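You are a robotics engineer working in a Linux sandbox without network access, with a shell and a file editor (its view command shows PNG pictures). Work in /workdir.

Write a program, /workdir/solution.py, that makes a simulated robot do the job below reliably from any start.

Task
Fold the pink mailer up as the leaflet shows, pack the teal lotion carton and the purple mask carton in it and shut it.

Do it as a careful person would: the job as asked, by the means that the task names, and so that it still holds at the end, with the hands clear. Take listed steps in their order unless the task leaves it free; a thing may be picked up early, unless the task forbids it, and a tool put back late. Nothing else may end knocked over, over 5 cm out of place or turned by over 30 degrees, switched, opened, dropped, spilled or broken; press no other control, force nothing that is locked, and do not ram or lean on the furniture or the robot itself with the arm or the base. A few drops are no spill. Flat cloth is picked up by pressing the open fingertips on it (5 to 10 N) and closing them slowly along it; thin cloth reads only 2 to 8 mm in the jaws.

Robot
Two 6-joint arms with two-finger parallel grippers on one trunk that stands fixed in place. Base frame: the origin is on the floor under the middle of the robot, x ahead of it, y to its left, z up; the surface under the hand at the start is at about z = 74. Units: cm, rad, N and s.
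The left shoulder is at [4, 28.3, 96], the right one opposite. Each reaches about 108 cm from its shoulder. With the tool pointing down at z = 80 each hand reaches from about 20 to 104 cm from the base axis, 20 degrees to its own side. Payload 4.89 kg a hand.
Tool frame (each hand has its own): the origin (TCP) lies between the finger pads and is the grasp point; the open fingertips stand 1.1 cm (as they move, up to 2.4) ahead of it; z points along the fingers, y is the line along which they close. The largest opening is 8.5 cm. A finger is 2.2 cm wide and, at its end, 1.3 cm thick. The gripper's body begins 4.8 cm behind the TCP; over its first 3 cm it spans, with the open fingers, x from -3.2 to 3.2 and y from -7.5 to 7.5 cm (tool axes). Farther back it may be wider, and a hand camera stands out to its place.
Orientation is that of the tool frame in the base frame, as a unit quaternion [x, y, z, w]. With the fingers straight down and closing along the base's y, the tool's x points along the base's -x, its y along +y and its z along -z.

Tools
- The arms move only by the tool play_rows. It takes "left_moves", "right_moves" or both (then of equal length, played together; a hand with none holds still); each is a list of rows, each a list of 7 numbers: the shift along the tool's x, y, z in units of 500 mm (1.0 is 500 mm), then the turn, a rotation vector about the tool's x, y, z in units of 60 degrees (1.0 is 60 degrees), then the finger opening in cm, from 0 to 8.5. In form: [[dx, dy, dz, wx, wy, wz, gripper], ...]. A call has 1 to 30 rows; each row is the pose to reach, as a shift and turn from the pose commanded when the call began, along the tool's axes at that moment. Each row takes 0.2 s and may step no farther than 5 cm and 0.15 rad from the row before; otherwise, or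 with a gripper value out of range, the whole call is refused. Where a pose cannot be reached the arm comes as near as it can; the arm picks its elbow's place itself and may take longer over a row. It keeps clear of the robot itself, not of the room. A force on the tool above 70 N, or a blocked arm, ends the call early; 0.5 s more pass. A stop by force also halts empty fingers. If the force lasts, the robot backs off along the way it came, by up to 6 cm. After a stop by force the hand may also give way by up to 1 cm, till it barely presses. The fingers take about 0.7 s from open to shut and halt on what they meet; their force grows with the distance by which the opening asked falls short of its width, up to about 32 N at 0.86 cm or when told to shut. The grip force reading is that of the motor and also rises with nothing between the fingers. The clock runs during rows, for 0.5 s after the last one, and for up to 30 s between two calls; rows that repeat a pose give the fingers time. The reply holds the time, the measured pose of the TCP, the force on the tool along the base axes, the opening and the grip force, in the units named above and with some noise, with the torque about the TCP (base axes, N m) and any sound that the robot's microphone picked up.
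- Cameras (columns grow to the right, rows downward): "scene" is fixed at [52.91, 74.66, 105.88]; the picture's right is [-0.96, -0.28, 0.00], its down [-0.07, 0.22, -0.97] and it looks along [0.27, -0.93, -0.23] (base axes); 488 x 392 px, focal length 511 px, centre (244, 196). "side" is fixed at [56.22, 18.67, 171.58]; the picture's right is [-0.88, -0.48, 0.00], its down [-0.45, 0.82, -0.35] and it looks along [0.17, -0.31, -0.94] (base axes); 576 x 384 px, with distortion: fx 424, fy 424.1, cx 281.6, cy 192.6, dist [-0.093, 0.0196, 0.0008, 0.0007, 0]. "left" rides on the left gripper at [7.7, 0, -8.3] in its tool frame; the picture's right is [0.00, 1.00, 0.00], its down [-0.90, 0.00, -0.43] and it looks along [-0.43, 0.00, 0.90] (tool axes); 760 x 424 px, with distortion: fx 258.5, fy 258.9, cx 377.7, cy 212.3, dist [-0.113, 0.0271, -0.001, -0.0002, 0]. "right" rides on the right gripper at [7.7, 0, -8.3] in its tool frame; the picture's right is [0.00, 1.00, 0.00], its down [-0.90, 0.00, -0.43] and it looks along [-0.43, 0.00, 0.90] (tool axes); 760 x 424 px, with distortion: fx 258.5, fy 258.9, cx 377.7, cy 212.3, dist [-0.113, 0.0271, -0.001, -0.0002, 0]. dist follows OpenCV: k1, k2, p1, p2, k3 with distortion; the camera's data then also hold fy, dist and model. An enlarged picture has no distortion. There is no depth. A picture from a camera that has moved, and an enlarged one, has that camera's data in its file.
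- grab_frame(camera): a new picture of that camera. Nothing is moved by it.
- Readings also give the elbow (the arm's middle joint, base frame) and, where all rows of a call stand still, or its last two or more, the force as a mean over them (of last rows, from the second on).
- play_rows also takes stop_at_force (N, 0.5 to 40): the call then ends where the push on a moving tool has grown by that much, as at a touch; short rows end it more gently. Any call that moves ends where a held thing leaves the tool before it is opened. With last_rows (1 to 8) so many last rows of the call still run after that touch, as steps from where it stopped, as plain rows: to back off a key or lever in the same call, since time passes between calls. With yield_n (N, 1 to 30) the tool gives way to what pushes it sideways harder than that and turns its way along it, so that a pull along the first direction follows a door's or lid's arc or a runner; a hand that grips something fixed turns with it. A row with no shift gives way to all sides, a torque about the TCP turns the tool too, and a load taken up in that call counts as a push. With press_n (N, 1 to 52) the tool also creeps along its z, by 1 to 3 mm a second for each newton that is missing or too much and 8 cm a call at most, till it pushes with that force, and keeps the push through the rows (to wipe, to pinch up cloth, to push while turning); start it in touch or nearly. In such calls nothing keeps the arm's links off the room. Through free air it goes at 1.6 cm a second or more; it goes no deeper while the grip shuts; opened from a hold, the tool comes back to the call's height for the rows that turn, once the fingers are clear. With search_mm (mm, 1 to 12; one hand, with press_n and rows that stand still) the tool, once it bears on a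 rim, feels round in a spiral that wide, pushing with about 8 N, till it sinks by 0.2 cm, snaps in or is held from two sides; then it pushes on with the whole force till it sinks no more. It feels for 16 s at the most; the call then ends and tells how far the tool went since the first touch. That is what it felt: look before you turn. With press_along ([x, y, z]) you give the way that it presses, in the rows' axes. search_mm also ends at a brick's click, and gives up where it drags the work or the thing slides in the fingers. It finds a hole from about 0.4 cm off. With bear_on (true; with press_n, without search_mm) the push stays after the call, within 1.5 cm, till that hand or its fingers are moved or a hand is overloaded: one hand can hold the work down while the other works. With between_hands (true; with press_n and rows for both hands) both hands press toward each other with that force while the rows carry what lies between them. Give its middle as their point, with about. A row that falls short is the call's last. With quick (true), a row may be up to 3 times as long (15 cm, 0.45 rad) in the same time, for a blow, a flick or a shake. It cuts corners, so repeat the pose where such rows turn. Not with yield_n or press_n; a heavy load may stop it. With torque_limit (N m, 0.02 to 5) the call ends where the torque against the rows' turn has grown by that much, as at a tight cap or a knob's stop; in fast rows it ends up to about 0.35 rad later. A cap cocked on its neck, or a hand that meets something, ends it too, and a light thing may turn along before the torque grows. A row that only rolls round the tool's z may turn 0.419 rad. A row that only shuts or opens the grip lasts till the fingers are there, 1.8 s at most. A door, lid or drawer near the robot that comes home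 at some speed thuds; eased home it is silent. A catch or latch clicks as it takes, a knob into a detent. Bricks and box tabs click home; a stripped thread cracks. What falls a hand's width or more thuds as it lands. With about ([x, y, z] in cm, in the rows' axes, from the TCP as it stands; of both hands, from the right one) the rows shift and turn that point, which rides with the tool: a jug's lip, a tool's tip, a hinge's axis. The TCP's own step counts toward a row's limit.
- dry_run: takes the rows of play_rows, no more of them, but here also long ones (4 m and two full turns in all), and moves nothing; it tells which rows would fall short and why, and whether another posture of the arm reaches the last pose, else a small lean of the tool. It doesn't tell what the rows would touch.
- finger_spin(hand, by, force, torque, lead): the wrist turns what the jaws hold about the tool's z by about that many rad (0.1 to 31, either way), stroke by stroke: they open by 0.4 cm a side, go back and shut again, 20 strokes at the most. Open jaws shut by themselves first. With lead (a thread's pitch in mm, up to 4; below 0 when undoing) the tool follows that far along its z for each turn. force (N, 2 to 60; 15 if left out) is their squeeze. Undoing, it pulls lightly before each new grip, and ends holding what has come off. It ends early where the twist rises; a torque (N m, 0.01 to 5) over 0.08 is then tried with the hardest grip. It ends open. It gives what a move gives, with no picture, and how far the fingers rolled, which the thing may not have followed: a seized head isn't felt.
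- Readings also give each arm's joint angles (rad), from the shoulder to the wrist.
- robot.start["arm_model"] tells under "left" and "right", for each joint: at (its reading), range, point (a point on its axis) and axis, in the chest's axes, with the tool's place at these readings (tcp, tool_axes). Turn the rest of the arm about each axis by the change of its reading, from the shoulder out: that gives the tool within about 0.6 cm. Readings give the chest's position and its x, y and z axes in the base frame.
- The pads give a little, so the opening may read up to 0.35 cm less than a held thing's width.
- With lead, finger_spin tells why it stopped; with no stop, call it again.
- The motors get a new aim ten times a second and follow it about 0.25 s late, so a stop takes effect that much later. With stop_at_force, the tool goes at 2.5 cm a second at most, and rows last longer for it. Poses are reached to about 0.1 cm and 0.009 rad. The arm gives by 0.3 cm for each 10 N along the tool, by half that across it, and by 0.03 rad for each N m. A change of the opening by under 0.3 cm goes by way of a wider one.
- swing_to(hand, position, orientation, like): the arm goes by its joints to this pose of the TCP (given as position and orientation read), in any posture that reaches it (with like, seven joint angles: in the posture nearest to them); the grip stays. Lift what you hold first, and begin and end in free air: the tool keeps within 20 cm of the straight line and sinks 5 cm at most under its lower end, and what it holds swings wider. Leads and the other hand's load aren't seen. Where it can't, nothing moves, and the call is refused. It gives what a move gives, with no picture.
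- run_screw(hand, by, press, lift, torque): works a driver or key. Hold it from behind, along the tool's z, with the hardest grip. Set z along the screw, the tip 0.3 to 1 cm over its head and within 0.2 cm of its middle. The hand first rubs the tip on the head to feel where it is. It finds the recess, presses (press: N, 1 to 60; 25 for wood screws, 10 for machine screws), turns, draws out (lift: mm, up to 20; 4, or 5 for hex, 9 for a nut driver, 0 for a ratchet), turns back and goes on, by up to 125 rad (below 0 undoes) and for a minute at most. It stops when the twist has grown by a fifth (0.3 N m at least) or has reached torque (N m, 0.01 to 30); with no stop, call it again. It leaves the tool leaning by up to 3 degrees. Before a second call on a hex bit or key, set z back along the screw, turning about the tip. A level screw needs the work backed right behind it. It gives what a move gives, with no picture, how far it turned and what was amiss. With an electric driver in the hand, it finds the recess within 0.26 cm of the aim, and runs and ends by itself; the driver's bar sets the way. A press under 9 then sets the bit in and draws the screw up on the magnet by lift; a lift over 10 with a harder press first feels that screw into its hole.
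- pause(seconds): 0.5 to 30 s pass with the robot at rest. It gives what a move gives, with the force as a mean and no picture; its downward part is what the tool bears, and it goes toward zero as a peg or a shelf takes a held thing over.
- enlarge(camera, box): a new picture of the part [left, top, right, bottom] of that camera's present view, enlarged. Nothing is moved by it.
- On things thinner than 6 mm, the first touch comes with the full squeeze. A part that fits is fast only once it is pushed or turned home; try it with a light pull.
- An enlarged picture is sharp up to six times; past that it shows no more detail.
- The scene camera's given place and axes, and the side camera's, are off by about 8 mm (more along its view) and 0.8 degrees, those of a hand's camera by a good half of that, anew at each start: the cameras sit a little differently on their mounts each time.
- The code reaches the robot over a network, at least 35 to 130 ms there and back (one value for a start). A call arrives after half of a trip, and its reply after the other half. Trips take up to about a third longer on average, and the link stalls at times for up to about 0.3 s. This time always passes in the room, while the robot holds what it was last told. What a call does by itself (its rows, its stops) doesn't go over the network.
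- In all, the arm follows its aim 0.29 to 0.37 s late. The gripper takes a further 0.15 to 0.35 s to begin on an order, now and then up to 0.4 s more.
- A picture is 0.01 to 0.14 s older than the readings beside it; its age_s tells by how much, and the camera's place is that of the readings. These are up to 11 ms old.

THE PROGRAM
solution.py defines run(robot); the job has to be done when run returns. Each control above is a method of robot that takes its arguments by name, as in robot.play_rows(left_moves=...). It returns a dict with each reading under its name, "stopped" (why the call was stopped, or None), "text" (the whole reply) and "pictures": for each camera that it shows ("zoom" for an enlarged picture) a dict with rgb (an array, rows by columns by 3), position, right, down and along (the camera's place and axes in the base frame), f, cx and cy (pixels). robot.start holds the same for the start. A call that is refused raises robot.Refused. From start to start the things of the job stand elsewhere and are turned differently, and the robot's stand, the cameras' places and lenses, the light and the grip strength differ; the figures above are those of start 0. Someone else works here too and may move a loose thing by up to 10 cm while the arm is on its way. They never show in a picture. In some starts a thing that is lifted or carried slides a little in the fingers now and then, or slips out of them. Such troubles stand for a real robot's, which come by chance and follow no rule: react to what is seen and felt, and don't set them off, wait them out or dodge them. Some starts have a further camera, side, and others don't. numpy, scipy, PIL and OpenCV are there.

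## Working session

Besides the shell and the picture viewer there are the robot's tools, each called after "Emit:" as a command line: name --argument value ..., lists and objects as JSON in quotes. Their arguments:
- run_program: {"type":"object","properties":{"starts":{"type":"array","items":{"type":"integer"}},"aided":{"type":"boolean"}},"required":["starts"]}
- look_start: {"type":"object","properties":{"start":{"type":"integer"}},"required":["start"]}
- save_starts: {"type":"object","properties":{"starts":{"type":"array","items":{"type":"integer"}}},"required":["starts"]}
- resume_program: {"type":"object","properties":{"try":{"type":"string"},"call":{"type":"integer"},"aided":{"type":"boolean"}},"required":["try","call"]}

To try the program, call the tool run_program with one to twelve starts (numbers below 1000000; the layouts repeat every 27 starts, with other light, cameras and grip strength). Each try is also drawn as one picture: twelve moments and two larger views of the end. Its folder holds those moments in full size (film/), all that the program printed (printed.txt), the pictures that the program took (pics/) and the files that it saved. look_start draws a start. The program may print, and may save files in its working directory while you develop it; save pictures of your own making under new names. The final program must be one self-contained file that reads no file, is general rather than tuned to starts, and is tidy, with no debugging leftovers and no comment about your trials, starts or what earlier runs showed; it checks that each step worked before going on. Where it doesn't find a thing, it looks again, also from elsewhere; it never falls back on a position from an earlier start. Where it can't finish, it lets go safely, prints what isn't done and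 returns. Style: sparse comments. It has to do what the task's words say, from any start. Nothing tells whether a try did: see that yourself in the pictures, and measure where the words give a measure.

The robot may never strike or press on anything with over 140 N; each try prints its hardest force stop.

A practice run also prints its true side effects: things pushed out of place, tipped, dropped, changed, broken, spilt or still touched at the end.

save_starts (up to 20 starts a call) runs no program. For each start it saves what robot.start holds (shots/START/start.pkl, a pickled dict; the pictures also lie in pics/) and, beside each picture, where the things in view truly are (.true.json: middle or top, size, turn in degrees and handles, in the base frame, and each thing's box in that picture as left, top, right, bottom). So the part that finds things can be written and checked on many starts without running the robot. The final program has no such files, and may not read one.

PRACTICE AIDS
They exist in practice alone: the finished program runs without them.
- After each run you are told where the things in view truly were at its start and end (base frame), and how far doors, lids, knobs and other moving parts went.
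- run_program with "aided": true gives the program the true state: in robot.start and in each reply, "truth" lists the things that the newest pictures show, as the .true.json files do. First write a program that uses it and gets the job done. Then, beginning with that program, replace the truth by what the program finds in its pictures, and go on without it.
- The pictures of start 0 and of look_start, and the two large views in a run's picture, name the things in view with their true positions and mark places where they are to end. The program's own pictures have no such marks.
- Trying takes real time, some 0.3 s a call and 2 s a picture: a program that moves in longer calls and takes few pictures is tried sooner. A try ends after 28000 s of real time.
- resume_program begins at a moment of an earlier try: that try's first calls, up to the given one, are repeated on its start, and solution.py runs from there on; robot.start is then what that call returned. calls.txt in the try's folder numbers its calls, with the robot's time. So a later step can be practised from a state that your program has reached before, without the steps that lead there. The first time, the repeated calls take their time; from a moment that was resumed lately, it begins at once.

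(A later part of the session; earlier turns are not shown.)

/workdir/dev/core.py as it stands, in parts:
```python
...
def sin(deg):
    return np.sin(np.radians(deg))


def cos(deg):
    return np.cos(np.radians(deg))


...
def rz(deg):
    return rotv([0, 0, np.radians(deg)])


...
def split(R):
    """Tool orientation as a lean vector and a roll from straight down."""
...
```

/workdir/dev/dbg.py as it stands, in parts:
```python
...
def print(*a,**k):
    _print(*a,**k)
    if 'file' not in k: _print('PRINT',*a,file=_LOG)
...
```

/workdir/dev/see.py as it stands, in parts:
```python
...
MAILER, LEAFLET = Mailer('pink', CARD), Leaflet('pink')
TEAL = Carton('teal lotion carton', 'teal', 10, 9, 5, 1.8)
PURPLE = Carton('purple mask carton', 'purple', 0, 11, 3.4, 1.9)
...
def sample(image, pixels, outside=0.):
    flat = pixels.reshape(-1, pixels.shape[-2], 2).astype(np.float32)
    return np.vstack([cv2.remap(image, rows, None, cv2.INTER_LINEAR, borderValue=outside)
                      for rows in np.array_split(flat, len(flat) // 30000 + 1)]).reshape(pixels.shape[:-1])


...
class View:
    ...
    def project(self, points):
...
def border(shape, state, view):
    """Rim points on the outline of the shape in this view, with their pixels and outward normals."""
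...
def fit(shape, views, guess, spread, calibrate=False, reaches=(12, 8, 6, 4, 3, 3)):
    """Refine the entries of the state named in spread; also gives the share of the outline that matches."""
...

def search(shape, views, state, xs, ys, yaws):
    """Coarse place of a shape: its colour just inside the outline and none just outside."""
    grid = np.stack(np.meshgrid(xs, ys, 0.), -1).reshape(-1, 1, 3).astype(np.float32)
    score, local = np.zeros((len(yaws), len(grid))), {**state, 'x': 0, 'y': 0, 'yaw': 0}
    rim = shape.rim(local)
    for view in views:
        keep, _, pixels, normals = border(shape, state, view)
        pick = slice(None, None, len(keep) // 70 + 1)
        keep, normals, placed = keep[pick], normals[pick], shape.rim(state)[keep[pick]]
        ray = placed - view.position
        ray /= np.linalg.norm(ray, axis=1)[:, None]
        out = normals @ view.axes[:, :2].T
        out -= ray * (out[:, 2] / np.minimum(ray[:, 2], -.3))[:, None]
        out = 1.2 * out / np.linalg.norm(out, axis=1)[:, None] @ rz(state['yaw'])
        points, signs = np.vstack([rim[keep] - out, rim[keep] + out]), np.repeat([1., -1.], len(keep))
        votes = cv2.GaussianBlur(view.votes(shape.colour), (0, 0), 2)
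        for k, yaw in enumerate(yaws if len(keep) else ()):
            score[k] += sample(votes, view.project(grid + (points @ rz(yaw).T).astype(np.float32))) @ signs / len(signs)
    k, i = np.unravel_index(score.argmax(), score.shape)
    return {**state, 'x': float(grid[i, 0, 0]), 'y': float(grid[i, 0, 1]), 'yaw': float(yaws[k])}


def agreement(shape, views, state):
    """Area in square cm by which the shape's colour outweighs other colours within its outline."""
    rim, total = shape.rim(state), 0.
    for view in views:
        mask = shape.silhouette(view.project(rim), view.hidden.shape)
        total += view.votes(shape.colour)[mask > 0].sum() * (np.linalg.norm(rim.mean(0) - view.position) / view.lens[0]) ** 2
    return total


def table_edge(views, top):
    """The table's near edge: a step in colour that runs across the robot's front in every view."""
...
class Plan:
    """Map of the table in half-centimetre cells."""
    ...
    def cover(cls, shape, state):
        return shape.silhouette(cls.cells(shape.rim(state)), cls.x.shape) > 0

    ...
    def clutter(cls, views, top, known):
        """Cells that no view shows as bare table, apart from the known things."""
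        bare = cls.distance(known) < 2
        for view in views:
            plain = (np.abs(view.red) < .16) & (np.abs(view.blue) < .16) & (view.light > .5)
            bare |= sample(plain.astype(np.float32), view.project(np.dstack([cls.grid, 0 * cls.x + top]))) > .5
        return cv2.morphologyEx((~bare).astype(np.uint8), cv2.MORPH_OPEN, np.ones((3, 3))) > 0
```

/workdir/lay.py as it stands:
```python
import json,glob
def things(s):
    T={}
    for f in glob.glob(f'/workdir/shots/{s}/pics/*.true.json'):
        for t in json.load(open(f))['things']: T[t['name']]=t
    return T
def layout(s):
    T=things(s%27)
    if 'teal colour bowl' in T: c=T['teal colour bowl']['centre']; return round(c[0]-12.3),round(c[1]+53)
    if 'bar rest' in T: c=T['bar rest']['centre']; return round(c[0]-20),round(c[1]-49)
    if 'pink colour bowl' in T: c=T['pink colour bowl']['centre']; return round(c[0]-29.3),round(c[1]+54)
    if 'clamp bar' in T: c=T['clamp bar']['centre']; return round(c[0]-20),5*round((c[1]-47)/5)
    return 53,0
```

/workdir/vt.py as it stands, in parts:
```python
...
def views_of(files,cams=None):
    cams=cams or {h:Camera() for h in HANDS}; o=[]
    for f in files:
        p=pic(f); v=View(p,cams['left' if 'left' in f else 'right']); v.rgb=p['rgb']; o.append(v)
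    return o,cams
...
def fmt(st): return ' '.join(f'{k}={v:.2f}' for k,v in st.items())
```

Emit:
run_program --starts '[46,47,51,52,53,35]'

```text
start 46: the program ran to its end; ended at 786 s after 359 calls; force stops 0; side effects: none; picture: runs/053_start46/film.png
truly, at the start (base frame, cm): pink mailer middle [80.1, 0.3, 74.1], turned -170.0 degrees; teal lotion carton middle [75.2, 21.5, 74.9], turned -93.0 degrees; pink mailer inside top [80.2, -0.1, 74.3], turned -170.0 degrees; purple mask carton middle [68.5, -27.9, 74.9], turned -71.0 degrees; pink mailer right lid wing middle [73.2, -17.4, 74.1], turned to 0.0 degrees (shut 90.0, open 0.0); pink mailer right back ear middle [71.0, -9.5, 74.1], turned to 0.0 degrees (shut 90.0, open 0.0); pink mailer tuck flap middle [84.3, -23.2, 74.1], turned to -0.0 degrees (shut 90.0, open 0.0); teal colour bowl middle [70.3, -43.0, 76.6], turned 20.0 degrees; pink mailer lid middle [83.0, -15.7, 74.1], turned to -0.0 degrees (shut 90.0, open 0.0); pink mailer right front ear middle [68.2, 6.4, 74.1], turned to -0.0 degrees (shut 90.0, open 0.0); pink mailer back wall middle [81.6, -7.8, 74.1], turned to -0.0 degrees (shut 90.0, open 0.0); pink mailer right wall top middle [65.1, -2.3, 74.1], turned to -0.0 degrees (shut 90.0, open 0.0); pink mailer right inner wall middle [61.9, -2.9, 74.1], turned to -0.0 degrees (shut 90.0, open 0.0); pink mailer right outer wall middle [68.4, -1.7, 74.1], turned to -0.0 degrees (shut 90.0, open 0.0); pink mailer front wall middle [78.7, 8.4, 74.1], turned to 0.0 degrees (shut 90.0, open 0.0); pink colour bowl middle [87.3, -44.0, 76.6], turned -20.0 degrees
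truly, at the end (base frame, cm): pink mailer middle [68.9, 3.0, 74.1], turned -95.0 degrees; teal lotion carton middle [69.3, 2.9, 75.2], turned 175.0 degrees; pink mailer inside top [69.3, 2.9, 74.3], turned -95.0 degrees; purple mask carton middle [68.7, 2.6, 77.0], turned 86.0 degrees; pink mailer right wall top middle [68.2, -5.5, 80.2], turned to 94.3 degrees (shut 90.0, open 0.0); pink mailer left wall top middle [69.6, 11.5, 80.2], turned to 94.0 degrees (shut 90.0, open 0.0); pink mailer left front ear middle [66.7, 11.7, 77.0], turned to 89.5 degrees (shut 90.0, open 0.0); pink mailer right outer wall middle [68.2, -5.8, 77.2], turned to 89.6 degrees (shut 90.0, open 0.0); pink mailer left outer wall middle [69.6, 11.8, 77.2], turned to 89.6 degrees (shut 90.0, open 0.0); pink mailer right inner wall middle [68.3, -5.1, 77.2], turned to 85.0 degrees (shut 90.0, open 0.0); pink mailer left inner wall middle [69.6, 11.1, 77.2], turned to 85.3 degrees (shut 90.0, open 0.0); pink mailer right lid wing middle [68.6, -4.3, 77.8], turned to 100.1 degrees (shut 90.0, open 0.0); pink mailer left lid wing middle [69.8, 10.3, 77.8], turned to 99.6 degrees (shut 90.0, open 0.0); pink mailer right back ear middle [71.1, -5.7, 77.1], turned to 89.4 degrees (shut 90.0, open 0.0); pink mailer left back ear middle [72.5, 11.2, 77.1], turned to 89.4 degrees (shut 90.0, open 0.0); teal colour bowl middle [70.3, -43.0, 76.6], turned 20.0 degrees
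truly, parts that move: pink mailer right lid wing turns from 90 (shut) to 0 (open) degrees: 0 at the start, 0 to 172 on the way, 100.1 at the end; pink mailer right back ear turns from 90 (shut) to 0 (open) degrees: 0 at the start, -23.2 to 151.7 on the way, 89.4 at the end; pink mailer tuck flap turns from 90 (shut) to 0 (open) degrees: -0 at the start, -0.7 to 110.5 on the way, 86.8 at the end; pink mailer lid turns from 90 (shut) to 0 (open) degrees: -0 at the start, -3.9 to 92.7 on the way, 92.7 at the end; pink mailer right front ear turns from 90 (shut) to 0 (open) degrees: -0 at the start, -23.9 to 157.6 on the way, 89.5 at the end; pink mailer back wall turns from 90 (shut) to 0 (open) degrees: -0 at the start, -0 to 146.2 on the way, 90 at the end; pink mailer right wall top turns from 90 (shut) to 0 (open) degrees: -0 at the start, -0.3 to 97.6 on the way, 94.3 at the end; pink mailer right inner wall turns from 90 (shut) to 0 (open) degrees: -0 at the start, -0 to 105.3 on the way, 85 at the end
The mailer is folded, packed and shut.

start 47: the program ran to its end; ended at 747 s after 315 calls; force stops 0; side effects: none; picture: runs/053_start47/film.png
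truly, at the start (base frame, cm): pink mailer middle [72.9, -6.3, 74.1], turned 40.0 degrees; teal lotion carton middle [89.2, 32.9, 74.9], turned -125.0 degrees; pink mailer inside top [72.6, -6.0, 74.3], turned 40.0 degrees; purple mask carton middle [87.5, -29.4, 74.9], turned -108.0 degrees; teal colour bowl middle [70.3, -43.0, 76.6], turned 20.0 degrees; pink mailer left inner wall middle [58.7, -18.4, 74.1], turned to -0.0 degrees (shut 90.0, open 0.0); pink mailer left front ear middle [69.9, -19.4, 74.1], turned to -0.0 degrees (shut 90.0, open 0.0); pink mailer left wall top middle [61.2, -16.2, 74.1], turned to -0.0 degrees (shut 90.0, open 0.0); pink mailer right lid wing middle [69.9, 12.5, 74.1], turned to 0.0 degrees (shut 90.0, open 0.0); pink mailer left outer wall middle [63.8, -14.0, 74.1], turned to -0.0 degrees (shut 90.0, open 0.0); pink mailer tuck flap middle [57.4, 11.9, 74.1], turned to -0.0 degrees (shut 90.0, open 0.0); pink colour bowl middle [87.3, -44.0, 76.6], turned -20.0 degrees; pink mailer right back ear middle [75.8, 6.8, 74.1], turned to 0.0 degrees (shut 90.0, open 0.0); clamp bar middle [78.0, 54.8, 75.4], turned 0.0 degrees; pink mailer lid middle [62.3, 6.1, 74.1], turned to -0.0 degrees (shut 90.0, open 0.0); pink mailer front wall middle [78.2, -12.5, 74.1], turned to 0.0 degrees (shut 90.0, open 0.0)
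truly, at the end (base frame, cm): pink mailer middle [68.1, 2.3, 74.1], turned -94.0 degrees; teal lotion carton middle [68.6, 2.6, 75.2], turned 176.0 degrees; pink mailer inside top [68.5, 2.3, 74.3], turned -94.0 degrees; purple mask carton middle [67.7, 2.0, 77.0], turned -94.0 degrees; pink mailer right wall top middle [67.5, -6.2, 80.2], turned to 94.5 degrees (shut 90.0, open 0.0); pink mailer left wall top middle [68.6, 10.8, 80.2], turned to 93.7 degrees (shut 90.0, open 0.0); pink mailer left front ear middle [65.7, 11.0, 77.1], turned to 89.5 degrees (shut 90.0, open 0.0); pink mailer right front ear middle [64.6, -6.0, 77.1], turned to 89.5 degrees (shut 90.0, open 0.0); pink mailer right outer wall middle [67.5, -6.5, 77.2], turned to 89.6 degrees (shut 90.0, open 0.0); pink mailer left outer wall middle [68.7, 11.2, 77.2], turned to 89.6 degrees (shut 90.0, open 0.0); pink mailer right inner wall middle [67.5, -5.8, 77.2], turned to 84.8 degrees (shut 90.0, open 0.0); pink mailer right lid wing middle [67.7, -5.1, 77.8], turned to 96.4 degrees (shut 90.0, open 0.0); pink mailer left inner wall middle [68.6, 10.4, 77.2], turned to 85.6 degrees (shut 90.0, open 0.0); pink mailer left lid wing middle [68.7, 9.7, 77.8], turned to 98.7 degrees (shut 90.0, open 0.0); pink mailer right back ear middle [70.4, -6.4, 77.0], turned to 89.5 degrees (shut 90.0, open 0.0); pink mailer left back ear middle [71.5, 10.6, 77.0], turned to 89.5 degrees (shut 90.0, open 0.0)
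truly, parts that move: pink mailer left inner wall turns from 90 (shut) to 0 (open) degrees: -0 at the start, -0 to 109.3 on the way, 85.6 at the end; pink mailer left front ear turns from 90 (shut) to 0 (open) degrees: -0 at the start, -27.8 to 159.9 on the way, 89.5 at the end; pink mailer left wall top turns from 90 (shut) to 0 (open) degrees: -0 at the start, -0.3 to 98.8 on the way, 93.7 at the end; pink mailer right lid wing turns from 90 (shut) to 0 (open) degrees: 0 at the start, 0 to 167.5 on the way, 96.4 at the end; pink mailer left outer wall turns from 90 (shut) to 0 (open) degrees: -0 at the start, -0.1 to 90.5 on the way, 89.6 at the end; pink mailer tuck flap turns from 90 (shut) to 0 (open) degrees: -0 at the start, -1.3 to 113.2 on the way, 87.9 at the end; pink mailer right back ear turns from 90 (shut) to 0 (open) degrees: 0 at the start, -27.8 to 156.2 on the way, 89.5 at the end; pink mailer lid turns from 90 (shut) to 0 (open) degrees: -0 at the start, -4.1 to 91.7 on the way, 91.7 at the end
The mailer is folded, packed and shut.

start 51: the program ran to its end; ended at 784 s after 343 calls; force stops 0; side effects: none; picture: runs/053_start51/film.png
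truly, at the start (base frame, cm): pink mailer middle [69.0, 11.8, 74.1], turned -19.0 degrees; teal lotion carton middle [70.6, 44.9, 74.9], turned 33.0 degrees; pink mailer inside top [69.2, 12.2, 74.3], turned -19.0 degrees; purple mask carton middle [70.9, -16.0, 74.9], turned 102.0 degrees; pink mailer tuck flap middle [76.7, 34.5, 74.1], turned to -0.0 degrees (shut 90.0, open 0.0); pink mailer left lid wing middle [64.9, 30.4, 74.1], turned to 0.0 degrees (shut 90.0, open 0.0); clamp bar middle [73.0, 54.8, 75.4], turned 0.0 degrees; pink mailer lid middle [74.3, 27.2, 74.1], turned to -0.0 degrees (shut 90.0, open 0.0); clamp bar middle [73.0, 59.0, 75.4], turned 0.0 degrees; pink mailer left back ear middle [61.5, 22.9, 74.1], turned to 0.0 degrees (shut 90.0, open 0.0); bar rest middle [73.0, 59.0, 74.5], turned 0.0 degrees; pink mailer back wall middle [71.7, 19.6, 74.1], turned to -0.0 degrees (shut 90.0, open 0.0); pink mailer right lid wing middle [83.7, 24.0, 74.1], turned to 0.0 degrees (shut 90.0, open 0.0); clamp bar middle [73.0, 63.2, 75.4], turned 0.0 degrees; pink mailer left front ear middle [56.3, 7.7, 74.1], turned to -0.0 degrees (shut 90.0, open 0.0); pink mailer front wall middle [66.4, 4.1, 74.1], turned to 0.0 degrees (shut 90.0, open 0.0)
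truly, at the end (base frame, cm): pink mailer middle [63.1, 2.4, 74.1], turned -92.0 degrees; teal lotion carton middle [63.6, 2.7, 75.2], turned -2.0 degrees; pink mailer inside top [63.5, 2.4, 74.3], turned -92.0 degrees; purple mask carton middle [62.9, 2.4, 77.0], turned -91.0 degrees; pink mailer left wall top middle [63.4, 11.0, 80.2], turned to 94.0 degrees (shut 90.0, open 0.0); pink mailer right wall top middle [62.8, -6.1, 80.2], turned to 94.2 degrees (shut 90.0, open 0.0); pink mailer left front ear middle [60.5, 11.1, 77.1], turned to 89.4 degrees (shut 90.0, open 0.0); pink mailer right front ear middle [59.8, -6.0, 77.1], turned to 89.4 degrees (shut 90.0, open 0.0); pink mailer left outer wall middle [63.4, 11.3, 77.2], turned to 89.6 degrees (shut 90.0, open 0.0); pink mailer right outer wall middle [62.7, -6.4, 77.2], turned to 89.6 degrees (shut 90.0, open 0.0); pink mailer left inner wall middle [63.4, 10.6, 77.2], turned to 85.3 degrees (shut 90.0, open 0.0); pink mailer left lid wing middle [63.6, 9.8, 77.8], turned to 99.3 degrees (shut 90.0, open 0.0); pink mailer right inner wall middle [62.8, -5.7, 77.2], turned to 85.2 degrees (shut 90.0, open 0.0); pink mailer right lid wing middle [63.0, -4.9, 77.8], turned to 98.3 degrees (shut 90.0, open 0.0); pink mailer left back ear middle [66.3, 10.8, 77.0], turned to 89.5 degrees (shut 90.0, open 0.0); pink mailer right back ear middle [65.6, -6.2, 77.0], turned to 89.5 degrees (shut 90.0, open 0.0)
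truly, parts that move: pink mailer tuck flap turns from 90 (shut) to 0 (open) degrees: -0 at the start, -0.4 to 115.8 on the way, 87.8 at the end; pink mailer left lid wing turns from 90 (shut) to 0 (open) degrees: 0 at the start, 0 to 170.7 on the way, 99.3 at the end; pink mailer lid turns from 90 (shut) to 0 (open) degrees: -0 at the start, -4.2 to 91.8 on the way, 91.8 at the end; pink mailer left back ear turns from 90 (shut) to 0 (open) degrees: 0 at the start, -27.8 to 149.8 on the way, 89.5 at the end; pink mailer back wall turns from 90 (shut) to 0 (open) degrees: -0 at the start, -0 to 148.2 on the way, 90.8 at the end; pink mailer right lid wing turns from 90 (shut) to 0 (open) degrees: 0 at the start, 0 to 169.4 on the way, 98.3 at the end; pink mailer left front ear turns from 90 (shut) to 0 (open) degrees: -0 at the start, -25.8 to 156.9 on the way, 89.4 at the end; pink mailer front wall turns from 90 (shut) to 0 (open) degrees: 0 at the start, -0.2 to 147.4 on the way, 89.7 at the end
The mailer is folded, packed and shut.

start 52: the program ran to its end; ended at 892 s after 399 calls; force stops 0; side effects: none; picture: runs/053_start52/film.png
truly, at the start (base frame, cm): pink mailer middle [73.7, -20.5, 74.1], turned -59.0 degrees; teal lotion carton middle [75.9, 18.5, 74.9], turned -149.0 degrees; pink mailer inside top [74.0, -20.3, 74.3], turned -59.0 degrees; purple mask carton middle [77.8, -44.6, 74.9], turned -80.0 degrees; teal colour bowl middle [65.3, -58.0, 76.6], turned 20.0 degrees; pink mailer left inner wall middle [64.2, -4.6, 74.1], turned to -0.0 degrees (shut 90.0, open 0.0); pink mailer right front ear middle [72.2, -33.9, 74.1], turned to -0.0 degrees (shut 90.0, open 0.0); pink mailer left wall top middle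 [65.8, -7.4, 74.1], turned to -0.0 degrees (shut 90.0, open 0.0); pink mailer front wall middle [66.6, -24.7, 74.1], turned to 0.0 degrees (shut 90.0, open 0.0); pink mailer left back ear middle [75.1, -7.2, 74.1], turned to 0.0 degrees (shut 90.0, open 0.0); pink mailer left outer wall middle [67.6, -10.3, 74.1], turned to -0.0 degrees (shut 90.0, open 0.0); clamp bar middle [73.0, 39.8, 75.4], turned 0.0 degrees; pink mailer left lid wing middle [82.5, -3.7, 74.1], turned to 0.0 degrees (shut 90.0, open 0.0); pink colour bowl middle [82.3, -59.0, 76.6], turned -20.0 degrees; pink mailer right outer wall middle [79.7, -30.8, 74.1], turned to -0.0 degrees (shut 90.0, open 0.0); pink mailer right wall top middle [81.5, -33.7, 74.1], turned to -0.0 degrees (shut 90.0, open 0.0)
truly, at the end (base frame, cm): pink mailer middle [63.0, -1.6, 74.1], turned -88.0 degrees; teal lotion carton middle [63.4, -1.7, 75.2], turned -177.0 degrees; pink mailer inside top [63.4, -1.6, 74.3], turned -88.0 degrees; purple mask carton middle [63.0, -2.1, 77.0], turned 93.0 degrees; pink mailer left wall top middle [62.6, 6.9, 80.2], turned to 94.1 degrees (shut 90.0, open 0.0); pink mailer right wall top middle [63.3, -10.2, 80.2], turned to 94.1 degrees (shut 90.0, open 0.0); pink mailer left front ear middle [59.7, 6.7, 77.1], turned to 89.5 degrees (shut 90.0, open 0.0); pink mailer right front ear middle [60.4, -10.3, 77.1], turned to 89.4 degrees (shut 90.0, open 0.0); pink mailer left outer wall middle [62.6, 7.2, 77.2], turned to 89.6 degrees (shut 90.0, open 0.0); pink mailer right outer wall middle [63.3, -10.5, 77.2], turned to 89.6 degrees (shut 90.0, open 0.0); pink mailer left inner wall middle [62.6, 6.5, 77.2], turned to 85.2 degrees (shut 90.0, open 0.0); pink mailer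 left lid wing middle [62.8, 5.7, 77.8], turned to 98.2 degrees (shut 90.0, open 0.0); pink mailer right inner wall middle [63.3, -9.8, 77.2], turned to 85.2 degrees (shut 90.0, open 0.0); pink mailer right lid wing middle [63.4, -9.1, 77.8], turned to 97.1 degrees (shut 90.0, open 0.0); pink mailer left back ear middle [65.4, 7.0, 77.0], turned to 89.5 degrees (shut 90.0, open 0.0); pink mailer right back ear middle [66.2, -10.0, 77.0], turned to 89.5 degrees (shut 90.0, open 0.0)
truly, parts that move: pink mailer left inner wall turns from 90 (shut) to 0 (open) degrees: -0 at the start, -0.3 to 110.3 on the way, 85.2 at the end; pink mailer right front ear turns from 90 (shut) to 0 (open) degrees: -0 at the start, -27.8 to 161.2 on the way, 89.4 at the end; pink mailer left wall top turns from 90 (shut) to 0 (open) degrees: -0 at the start, -0.2 to 98.3 on the way, 94.1 at the end; pink mailer front wall turns from 90 (shut) to 0 (open) degrees: 0 at the start, 0 to 148.4 on the way, 89.4 at the end; pink mailer left back ear turns from 90 (shut) to 0 (open) degrees: 0 at the start, -26.1 to 153.3 on the way, 89.5 at the end; pink mailer left outer wall turns from 90 (shut) to 0 (open) degrees: -0 at the start, -0.1 to 90.5 on the way, 89.6 at the end; pink mailer left lid wing turns from 90 (shut) to 0 (open) degrees: 0 at the start, 0 to 169.4 on the way, 98.2 at the end; pink mailer right outer wall turns from 90 (shut) to 0 (open) degrees: -0 at the start, -0.1 to 90.5 on the way, 89.6 at the end
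The mailer is folded, packed and shut.

start 53: the program ran to its end; ended at 846 s after 398 calls; force stops 0; side effects: none; picture: runs/053_start53/film.png
truly, at the start (base frame, cm): pink mailer middle [77.6, -6.0, 74.1], turned -123.0 degrees; teal lotion carton middle [70.6, 14.6, 74.9], turned -53.0 degrees; pink mailer inside top [78.0, -6.2, 74.3], turned -123.0 degrees; purple mask carton middle [77.0, -34.5, 74.9], turned -178.0 degrees; pink mailer right inner wall middle [67.4, -21.5, 74.1], turned to -0.0 degrees (shut 90.0, open 0.0); pink mailer right wall top middle [69.2, -18.8, 74.1], turned to -0.0 degrees (shut 90.0, open 0.0); pink mailer right back ear middle [78.5, -19.4, 74.1], turned to 0.0 degrees (shut 90.0, open 0.0); pink mailer right outer wall middle [71.1, -15.9, 74.1], turned to -0.0 degrees (shut 90.0, open 0.0); pink mailer right lid wing middle [85.8, -23.2, 74.1], turned to 0.0 degrees (shut 90.0, open 0.0); pink mailer front wall middle [70.8, -1.5, 74.1], turned to 0.0 degrees (shut 90.0, open 0.0); pink mailer right front ear middle [65.0, -10.5, 74.1], turned to -0.0 degrees (shut 90.0, open 0.0); pink mailer left front ear middle [76.8, 7.4, 74.1], turned to -0.0 degrees (shut 90.0, open 0.0); teal colour bowl middle [70.3, -58.0, 76.6], turned 20.0 degrees; pink mailer back wall middle [84.5, -10.5, 74.1], turned to -0.0 degrees (shut 90.0, open 0.0); pink mailer lid middle [91.2, -14.9, 74.1], turned to -0.0 degrees (shut 90.0, open 0.0); pink colour bowl middle [87.3, -59.0, 76.6], turned -20.0 degrees
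truly, at the end (base frame, cm): pink mailer middle [66.5, -2.3, 74.1], turned -89.0 degrees; teal lotion carton middle [66.8, -2.0, 75.2], turned 1.0 degrees; pink mailer inside top [66.9, -2.3, 74.3], turned -89.0 degrees; purple mask carton middle [66.2, -2.7, 77.0], turned -89.0 degrees; pink mailer right wall top middle [66.6, -10.8, 80.2], turned to 93.9 degrees (shut 90.0, open 0.0); pink mailer left wall top middle [66.4, 6.2, 80.2], turned to 93.9 degrees (shut 90.0, open 0.0); pink mailer right front ear middle [63.7, -10.8, 77.0], turned to 89.5 degrees (shut 90.0, open 0.0); pink mailer left front ear middle [63.6, 6.2, 77.0], turned to 89.5 degrees (shut 90.0, open 0.0); pink mailer right outer wall middle [66.6, -11.1, 77.2], turned to 89.6 degrees (shut 90.0, open 0.0); pink mailer left outer wall middle [66.4, 6.6, 77.2], turned to 89.6 degrees (shut 90.0, open 0.0); pink mailer right inner wall middle [66.6, -10.4, 77.2], turned to 85.4 degrees (shut 90.0, open 0.0); pink mailer left inner wall middle [66.4, 5.9, 77.2], turned to 85.4 degrees (shut 90.0, open 0.0); pink mailer right lid wing middle [66.9, -9.6, 77.8], turned to 100.0 degrees (shut 90.0, open 0.0); pink mailer left lid wing middle [66.7, 5.1, 77.8], turned to 98.4 degrees (shut 90.0, open 0.0); pink mailer right back ear middle [69.5, -10.8, 77.1], turned to 89.4 degrees (shut 90.0, open 0.0); pink mailer left back ear middle [69.3, 6.3, 77.1], turned to 89.4 degrees (shut 90.0, open 0.0)
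truly, parts that move: pink mailer right inner wall turns from 90 (shut) to 0 (open) degrees: -0 at the start, -0 to 99.5 on the way, 85.4 at the end; pink mailer right wall top turns from 90 (shut) to 0 (open) degrees: -0 at the start, -0.1 to 98.7 on the way, 93.9 at the end; pink mailer right back ear turns from 90 (shut) to 0 (open) degrees: 0 at the start, -27.9 to 152.7 on the way, 89.4 at the end; pink mailer right outer wall turns from 90 (shut) to 0 (open) degrees: -0 at the start, -0.4 to 90.4 on the way, 89.6 at the end; pink mailer right lid wing turns from 90 (shut) to 0 (open) degrees: 0 at the start, 0 to 172 on the way, 100 at the end; pink mailer front wall turns from 90 (shut) to 0 (open) degrees: 0 at the start, 0 to 145.4 on the way, 90.8 at the end; pink mailer right front ear turns from 90 (shut) to 0 (open) degrees: -0 at the start, -20.2 to 157 on the way, 89.5 at the end; pink mailer left front ear turns from 90 (shut) to 0 (open) degrees: -0 at the start, -20.2 to 152.9 on the way, 89.5 at the end
pack the teal lotion carton: a move was stopped: stopped in row 10 (left hand): the held thing left the tool; the commanded pose is now the measured one
The mailer is folded, packed and shut.

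start 35: the program ran to its end; ended at 816 s after 356 calls; force stops 0; side effects: none; picture: runs/053_start35/film.png
truly, at the start (base frame, cm): pink mailer middle [70.5, -0.9, 74.1], turned -53.0 degrees; teal lotion carton middle [70.9, 20.4, 74.9], turned -97.0 degrees; pink mailer inside top [70.8, -0.7, 74.3], turned -53.0 degrees; purple mask carton middle [75.8, -33.1, 74.9], turned -32.0 degrees; pink mailer right front ear middle [70.6, -14.3, 74.1], turned to -0.0 degrees (shut 90.0, open 0.0); clamp bar middle [73.0, 49.8, 75.4], turned 0.0 degrees; pink mailer front wall middle [64.0, -5.8, 74.1], turned to 0.0 degrees (shut 90.0, open 0.0); pink mailer right wall top middle [79.7, -13.1, 74.1], turned to -0.0 degrees (shut 90.0, open 0.0); pink mailer right outer wall middle [77.7, -10.4, 74.1], turned to -0.0 degrees (shut 90.0, open 0.0); pink mailer right inner wall middle [81.7, -15.7, 74.1], turned to -0.0 degrees (shut 90.0, open 0.0); pink mailer left lid wing middle [77.4, 16.8, 74.1], turned to 0.0 degrees (shut 90.0, open 0.0); clamp bar middle [73.0, 54.0, 75.4], turned 0.0 degrees; teal colour bowl middle [65.3, -48.0, 76.6], turned 20.0 degrees; bar rest middle [73.0, 54.0, 74.5], turned 0.0 degrees; pink mailer left back ear middle [70.3, 12.5, 74.1], turned to 0.0 degrees (shut 90.0, open 0.0); pink mailer left inner wall middle [59.2, 13.9, 74.1], turned to -0.0 degrees (shut 90.0, open 0.0)
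truly, at the end (base frame, cm): pink mailer middle [63.0, -0.1, 74.1], turned -88.0 degrees; teal lotion carton middle [63.5, 0.3, 75.2], turned -178.0 degrees; pink mailer inside top [63.4, -0.1, 74.3], turned -88.0 degrees; purple mask carton middle [62.7, -0.5, 77.0], turned 92.0 degrees; pink mailer left wall top middle [62.7, 8.4, 80.2], turned to 94.2 degrees (shut 90.0, open 0.0); pink mailer right wall top middle [63.3, -8.6, 80.2], turned to 94.4 degrees (shut 90.0, open 0.0); pink mailer left front ear middle [59.8, 8.3, 77.1], turned to 89.4 degrees (shut 90.0, open 0.0); pink mailer right front ear middle [60.4, -8.7, 77.1], turned to 89.4 degrees (shut 90.0, open 0.0); pink mailer left outer wall middle [62.7, 8.8, 77.2], turned to 89.6 degrees (shut 90.0, open 0.0); pink mailer right outer wall middle [63.3, -8.9, 77.2], turned to 89.6 degrees (shut 90.0, open 0.0); pink mailer left inner wall middle [62.7, 8.1, 77.2], turned to 85.1 degrees (shut 90.0, open 0.0); pink mailer left lid wing middle [62.9, 7.3, 77.8], turned to 97.3 degrees (shut 90.0, open 0.0); pink mailer right inner wall middle [63.3, -8.2, 77.2], turned to 84.9 degrees (shut 90.0, open 0.0); pink mailer right lid wing middle [63.5, -7.5, 77.8], turned to 97.6 degrees (shut 90.0, open 0.0); pink mailer left back ear middle [65.6, 8.5, 77.0], turned to 89.5 degrees (shut 90.0, open 0.0); pink mailer right back ear middle [66.2, -8.5, 77.0], turned to 89.5 degrees (shut 90.0, open 0.0)
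truly, parts that move: pink mailer right front ear turns from 90 (shut) to 0 (open) degrees: -0 at the start, -27.8 to 158.3 on the way, 89.4 at the end; pink mailer front wall turns from 90 (shut) to 0 (open) degrees: 0 at the start, 0 to 148.5 on the way, 89.8 at the end; pink mailer right wall top turns from 90 (shut) to 0 (open) degrees: -0 at the start, -0.2 to 98.7 on the way, 94.4 at the end; pink mailer right outer wall turns from 90 (shut) to 0 (open) degrees: -0 at the start, -0.1 to 90.5 on the way, 89.6 at the end; pink mailer right inner wall turns from 90 (shut) to 0 (open) degrees: -0 at the start, -0 to 99.6 on the way, 84.9 at the end; pink mailer left lid wing turns from 90 (shut) to 0 (open) degrees: 0 at the start, 0 to 168.5 on the way, 97.3 at the end; pink mailer left back ear turns from 90 (shut) to 0 (open) degrees: 0 at the start, -27.8 to 151.3 on the way, 89.5 at the end; pink mailer left inner wall turns from 90 (shut) to 0 (open) degrees: -0 at the start, -0 to 109.5 on the way, 85.1 at the end
The mailer is folded, packed and shut.
```

```bash
cd /workdir && cp solution.py dev/fallback_053.py && cp dev/job.py dev/job_v53.py && cat vt.py | head -60; ls runs/053_start35 runs/053_start35/pics | head -30; head -12 runs/053_start35/calls.txt | cut -c1-200; ls runs/051_start4/pics | head -20
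```

```text
import glob,json,time,sys
exec(open('/workdir/dev/core.py').read()); exec(open('/workdir/dev/see.py').read())
np.set_printoptions(precision=2, suppress=True, linewidth=170)
from lay import things,layout
def pic(f):
    c=json.load(open(f[:-4]+'.json')); c['rgb']=cv2.imread(f)[...,::-1].copy(); return c
def views_of(files,cams=None):
    cams=cams or {h:Camera() for h in HANDS}; o=[]
    for f in files:
        p=pic(f); v=View(p,cams['left' if 'left' in f else 'right']); v.rgb=p['rgb']; o.append(v)
    return o,cams
def overlay(v,items,zoom=1,crop=None):
    im=cv2.resize(v.rgb,None,fx=zoom,fy=zoom,interpolation=cv2.INTER_CUBIC); P=[]
    for shape,st in items:
        keep,skin,px,n=border(shape,st,v); k2,_,found,_,_=edges(shape,st,v,3); P+=list(v.project(shape.rim(st)))
        for p in px: cv2.circle(im,tuple(np.round(((p+.5)*zoom-.5)*8).astype(int)),8,(0,0,255),-1,cv2.LINE_AA,3)
        for p in found: cv2.circle(im,tuple(np.round(((p+.5)*zoom-.5)*8).astype(int)),6,(255,255,0),-1,cv2.LINE_AA,3)
    if crop:
        c=(np.min(P,0)+np.max(P,0))/2*zoom; im=cv2.getRectSubPix(im,crop,tuple(map(float,c)))
    return im
def tile(ims,n,out='m.png'):
    ims=list(ims)+[ims[0]*0]*(-len(ims)%n)
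    cv2.imwrite(out,np.vstack([np.hstack(ims[i:i+n]) for i in range(0,len(ims),n)])[...,::-1])
def fmt(st): return ' '.join(f'{k}={v:.2f}' for k,v in st.items())
runs/053_start35:
calls.txt
film
film.png
pics
printed.txt
solution.py

runs/053_start35/pics:
000_left.json
000_left.png
000_right.json
000_right.png
000_scene.json
000_scene.png
000_side.json
000_side.png
002_left.json
002_left.png
003_right.json
003_right.png
006_left.json
006_left.png
007_right.json
007_right.png
010_left.json
010_left.png
011_right.json
011_right.png
014_left.json
1 2.0 s play_rows
2 2.1 s grab_frame
3 2.3 s grab_frame
4 6.2 s play_rows
5 6.3 s grab_frame
6 6.4 s grab_frame
7 12.9 s play_rows
8 13.0 s grab_frame
9 13.1 s grab_frame
10 30.9 s play_rows
11 31.0 s grab_frame
12 31.1 s grab_framels: cannot access 'runs/051_start4/pics': No such file or directory
```

```bash
cd /workdir && cat > t13.py <<'E'
exec(open('vt.py').read())
import glob
fs=[f for f in sorted(glob.glob('runs/053_start35/pics/*.png')) if 1<=int(f.split('/')[-1][:3])<=11][:6]
t=time.process_time()
def lap(n):
    global t; print(n, round(time.process_time()-t,2)); t=time.process_time()
views,cams=views_of(fs); lap('views')
FREE = {'x': 9, 'y': 9, 'yaw': 20}
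any_={'x':78,'y':0,'z':74.,'yaw':0}
g=search(MAILER,views,any_,np.arange(52,102,2.5),np.arange(-40,41,2.5),np.arange(0,360,10)); lap('search')
m,q=fit(MAILER,views,g,FREE,calibrate=True); lap('fit'); print(m,q)
e=table_edge(views,74.); lap('edge')
guess={'x':e+43,'y':0,'z':74.,'yaw':-90}
xs,ys=(np.arange(-r,r+1,1.5) for r in (19.5,42))
g=search(LEAFLET,views,guess,guess['x']+xs,ys,np.arange(-135,-44,5)); lap('lsearch')
l,q=fit(LEAFLET,views,g,FREE); lap('lfit'); print(l,q)
for c in (TEAL,PURPLE):
    fit(c,views,any_,FREE,reaches=(9,6,4,3,3)); lap('c0')
    s=search(c,views,any_,np.arange(50,112,1.5),np.arange(-62,62,1.5),np.arange(0,180,15)); lap('csearch')
    f,q=fit(c,views,s,FREE,reaches=(9,6,4,3,3)); lap('cfit')
Plan.clutter(views,74.,Plan.cover(MAILER,m)); lap('clutter')
fit(MAILER,views[:2],m,FREE); lap('fit2')
E
python3 t13.py
```

```text
views 0.47
search 1.97
fit 0.47
{'x': 70.4828899209694, 'y': -0.897218042395499, 'z': 74.0, 'yaw': 307.16037733312874} 1.0081411126187245
edge 0.1
lsearch 1.48
lfit 0.12
{'x': 100.24430074749233, 'y': 2.0950976563531163, 'z': 74.0, 'yaw': -87.61253476628177} 0.9117997616209773
c0 0.08
csearch 2.57
cfit 0.12
c0 0.11
csearch 2.4
cfit 0.09
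clutter 0.03
fit2 0.09
```

```bash
cd /workdir && cp dev/see.py dev/see_v53.py && python3 - <<'E'
s=open('dev/see.py').read()
a=s.index('def search('); b=s.index('def agreement(')
new='''def probes(shape, state, view):
    """Pairs of points just inside and just outside the shape's outline, from its origin and in its own axes."""
    keep, _, _, normals = border(shape, state, view)
    pick = slice(None, None, len(keep) // 70 + 1)
    ray = shape.rim(state)[keep[pick]] - view.position
    ray /= np.linalg.norm(ray, axis=1)[:, None]
    out = normals[pick] @ view.axes[:, :2].T
    out -= ray * (out[:, 2] / np.minimum(ray[:, 2], -.3))[:, None]
    out = 1.2 * out / np.linalg.norm(out, axis=1)[:, None] @ rz(state['yaw'])
    rim = shape.rim({**state, 'x': 0, 'y': 0, 'yaw': 0})[keep[pick]]
    return np.stack([rim - out, rim + out], 1).astype(np.float32)


def search(shape, views, state, xs, ys, yaws):
    """Coarse place of a shape: its colour just inside the outline and none just outside."""
    poses = np.stack(np.meshgrid(xs, ys, yaws), -1).reshape(-1, 3, 1).astype(np.float32)
    tests = [(view, probes(shape, state, view), cv2.GaussianBlur(view.votes(shape.colour), (0, 0), 2)) for view in views]
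    for stride, kept in ((len(views) + 1, 1000), (1, 1)):
        x, y, yaw = poses.transpose(1, 0, 2)
        score, c, s = np.zeros(len(poses)), cos(yaw), sin(yaw)
        for view, pairs, votes in tests:
            u, v, z = pairs[::stride].reshape(-1, 3).T
            if len(u):
                seen = sample(votes, view.project(np.stack([x + c * u - s * v, y + s * u + c * v, 0 * x + z], -1)))
                score += (seen[:, ::2] - seen[:, 1::2]).mean(1)
        poses = poses[np.argsort(-score)[:kept]]
    return {**state, **dict(zip(('x', 'y', 'yaw'), map(float, poses.ravel())))}


'''
open('dev/see.py','w').write(s[:a]+new+s[b:])
E
python3 t13.py
cat > t14.py <<'E'
exec(open('vt.py').read())
new=search
s=open('dev/see_v53.py').read(); exec(s[s.index('def search('):s.index('def agreement(')]); old=search
FREE = {'x': 9, 'y': 9, 'yaw': 20}
for run in sorted(glob.glob('runs/053*')):
    fs=[f for f in sorted(glob.glob(run+'/pics/*.png')) if 1<=int(f.split('/')[-1][:3])<=11][:6]
    views,cams=views_of(fs); any_={'x':78,'y':0,'z':74.,'yaw':0}; o=[]
    for shape,st,xs,ys,ya in ((MAILER,any_,np.arange(52,102,2.5),np.arange(-40,41,2.5),np.arange(0,360,10)),(LEAFLET,{**any_,'x':98,'yaw':-90},np.arange(78,118,1.5),np.arange(-42,43,1.5),np.arange(-135,-44,5)),(TEAL,any_,np.arange(50,112,1.5),np.arange(-62,62,1.5),np.arange(0,180,15)),(PURPLE,any_,np.arange(50,112,1.5),np.arange(-62,62,1.5),np.arange(0,180,15))):
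        for vs in (views,views[:2]):
            a,b=new(shape,vs,st,xs,ys,ya),old(shape,vs,st,xs,ys,ya); o.append('=' if all(abs(a[k]-b[k])<1e-3 for k in a) else fmt(a)+'|'+fmt(b))
    print(run,o)
E
python3 t14.py
```

```text
views 0.39
search 0.38
fit 0.29
{'x': 70.4828899209694, 'y': -0.897218042395499, 'z': 74.0, 'yaw': 307.16037733312874} 1.0081411126187245
edge 0.1
lsearch 0.42
lfit 0.14
{'x': 100.24430074749233, 'y': 2.0950976563531163, 'z': 74.0, 'yaw': -87.61253476628177} 0.9117997616209773
c0 0.08
csearch 0.38
cfit 0.09
c0 0.09
csearch 0.59
cfit 0.1
clutter 0.04
fit2 0.09
runs/053_start35 ['=', '=', '=', '=', '=', '=', '=', '=']
runs/053_start46 ['=', '=', '=', '=', '=', '=', '=', '=']
runs/053_start47 ['=', '=', '=', '=', '=', '=', '=', '=']
runs/053_start51 ['=', '=', '=', '=', '=', '=', '=', '=']
runs/053_start52 ['=', '=', '=', '=', '=', '=', '=', '=']
runs/053_start53 ['=', '=', '=', '=', '=', '=', '=', '=']
```

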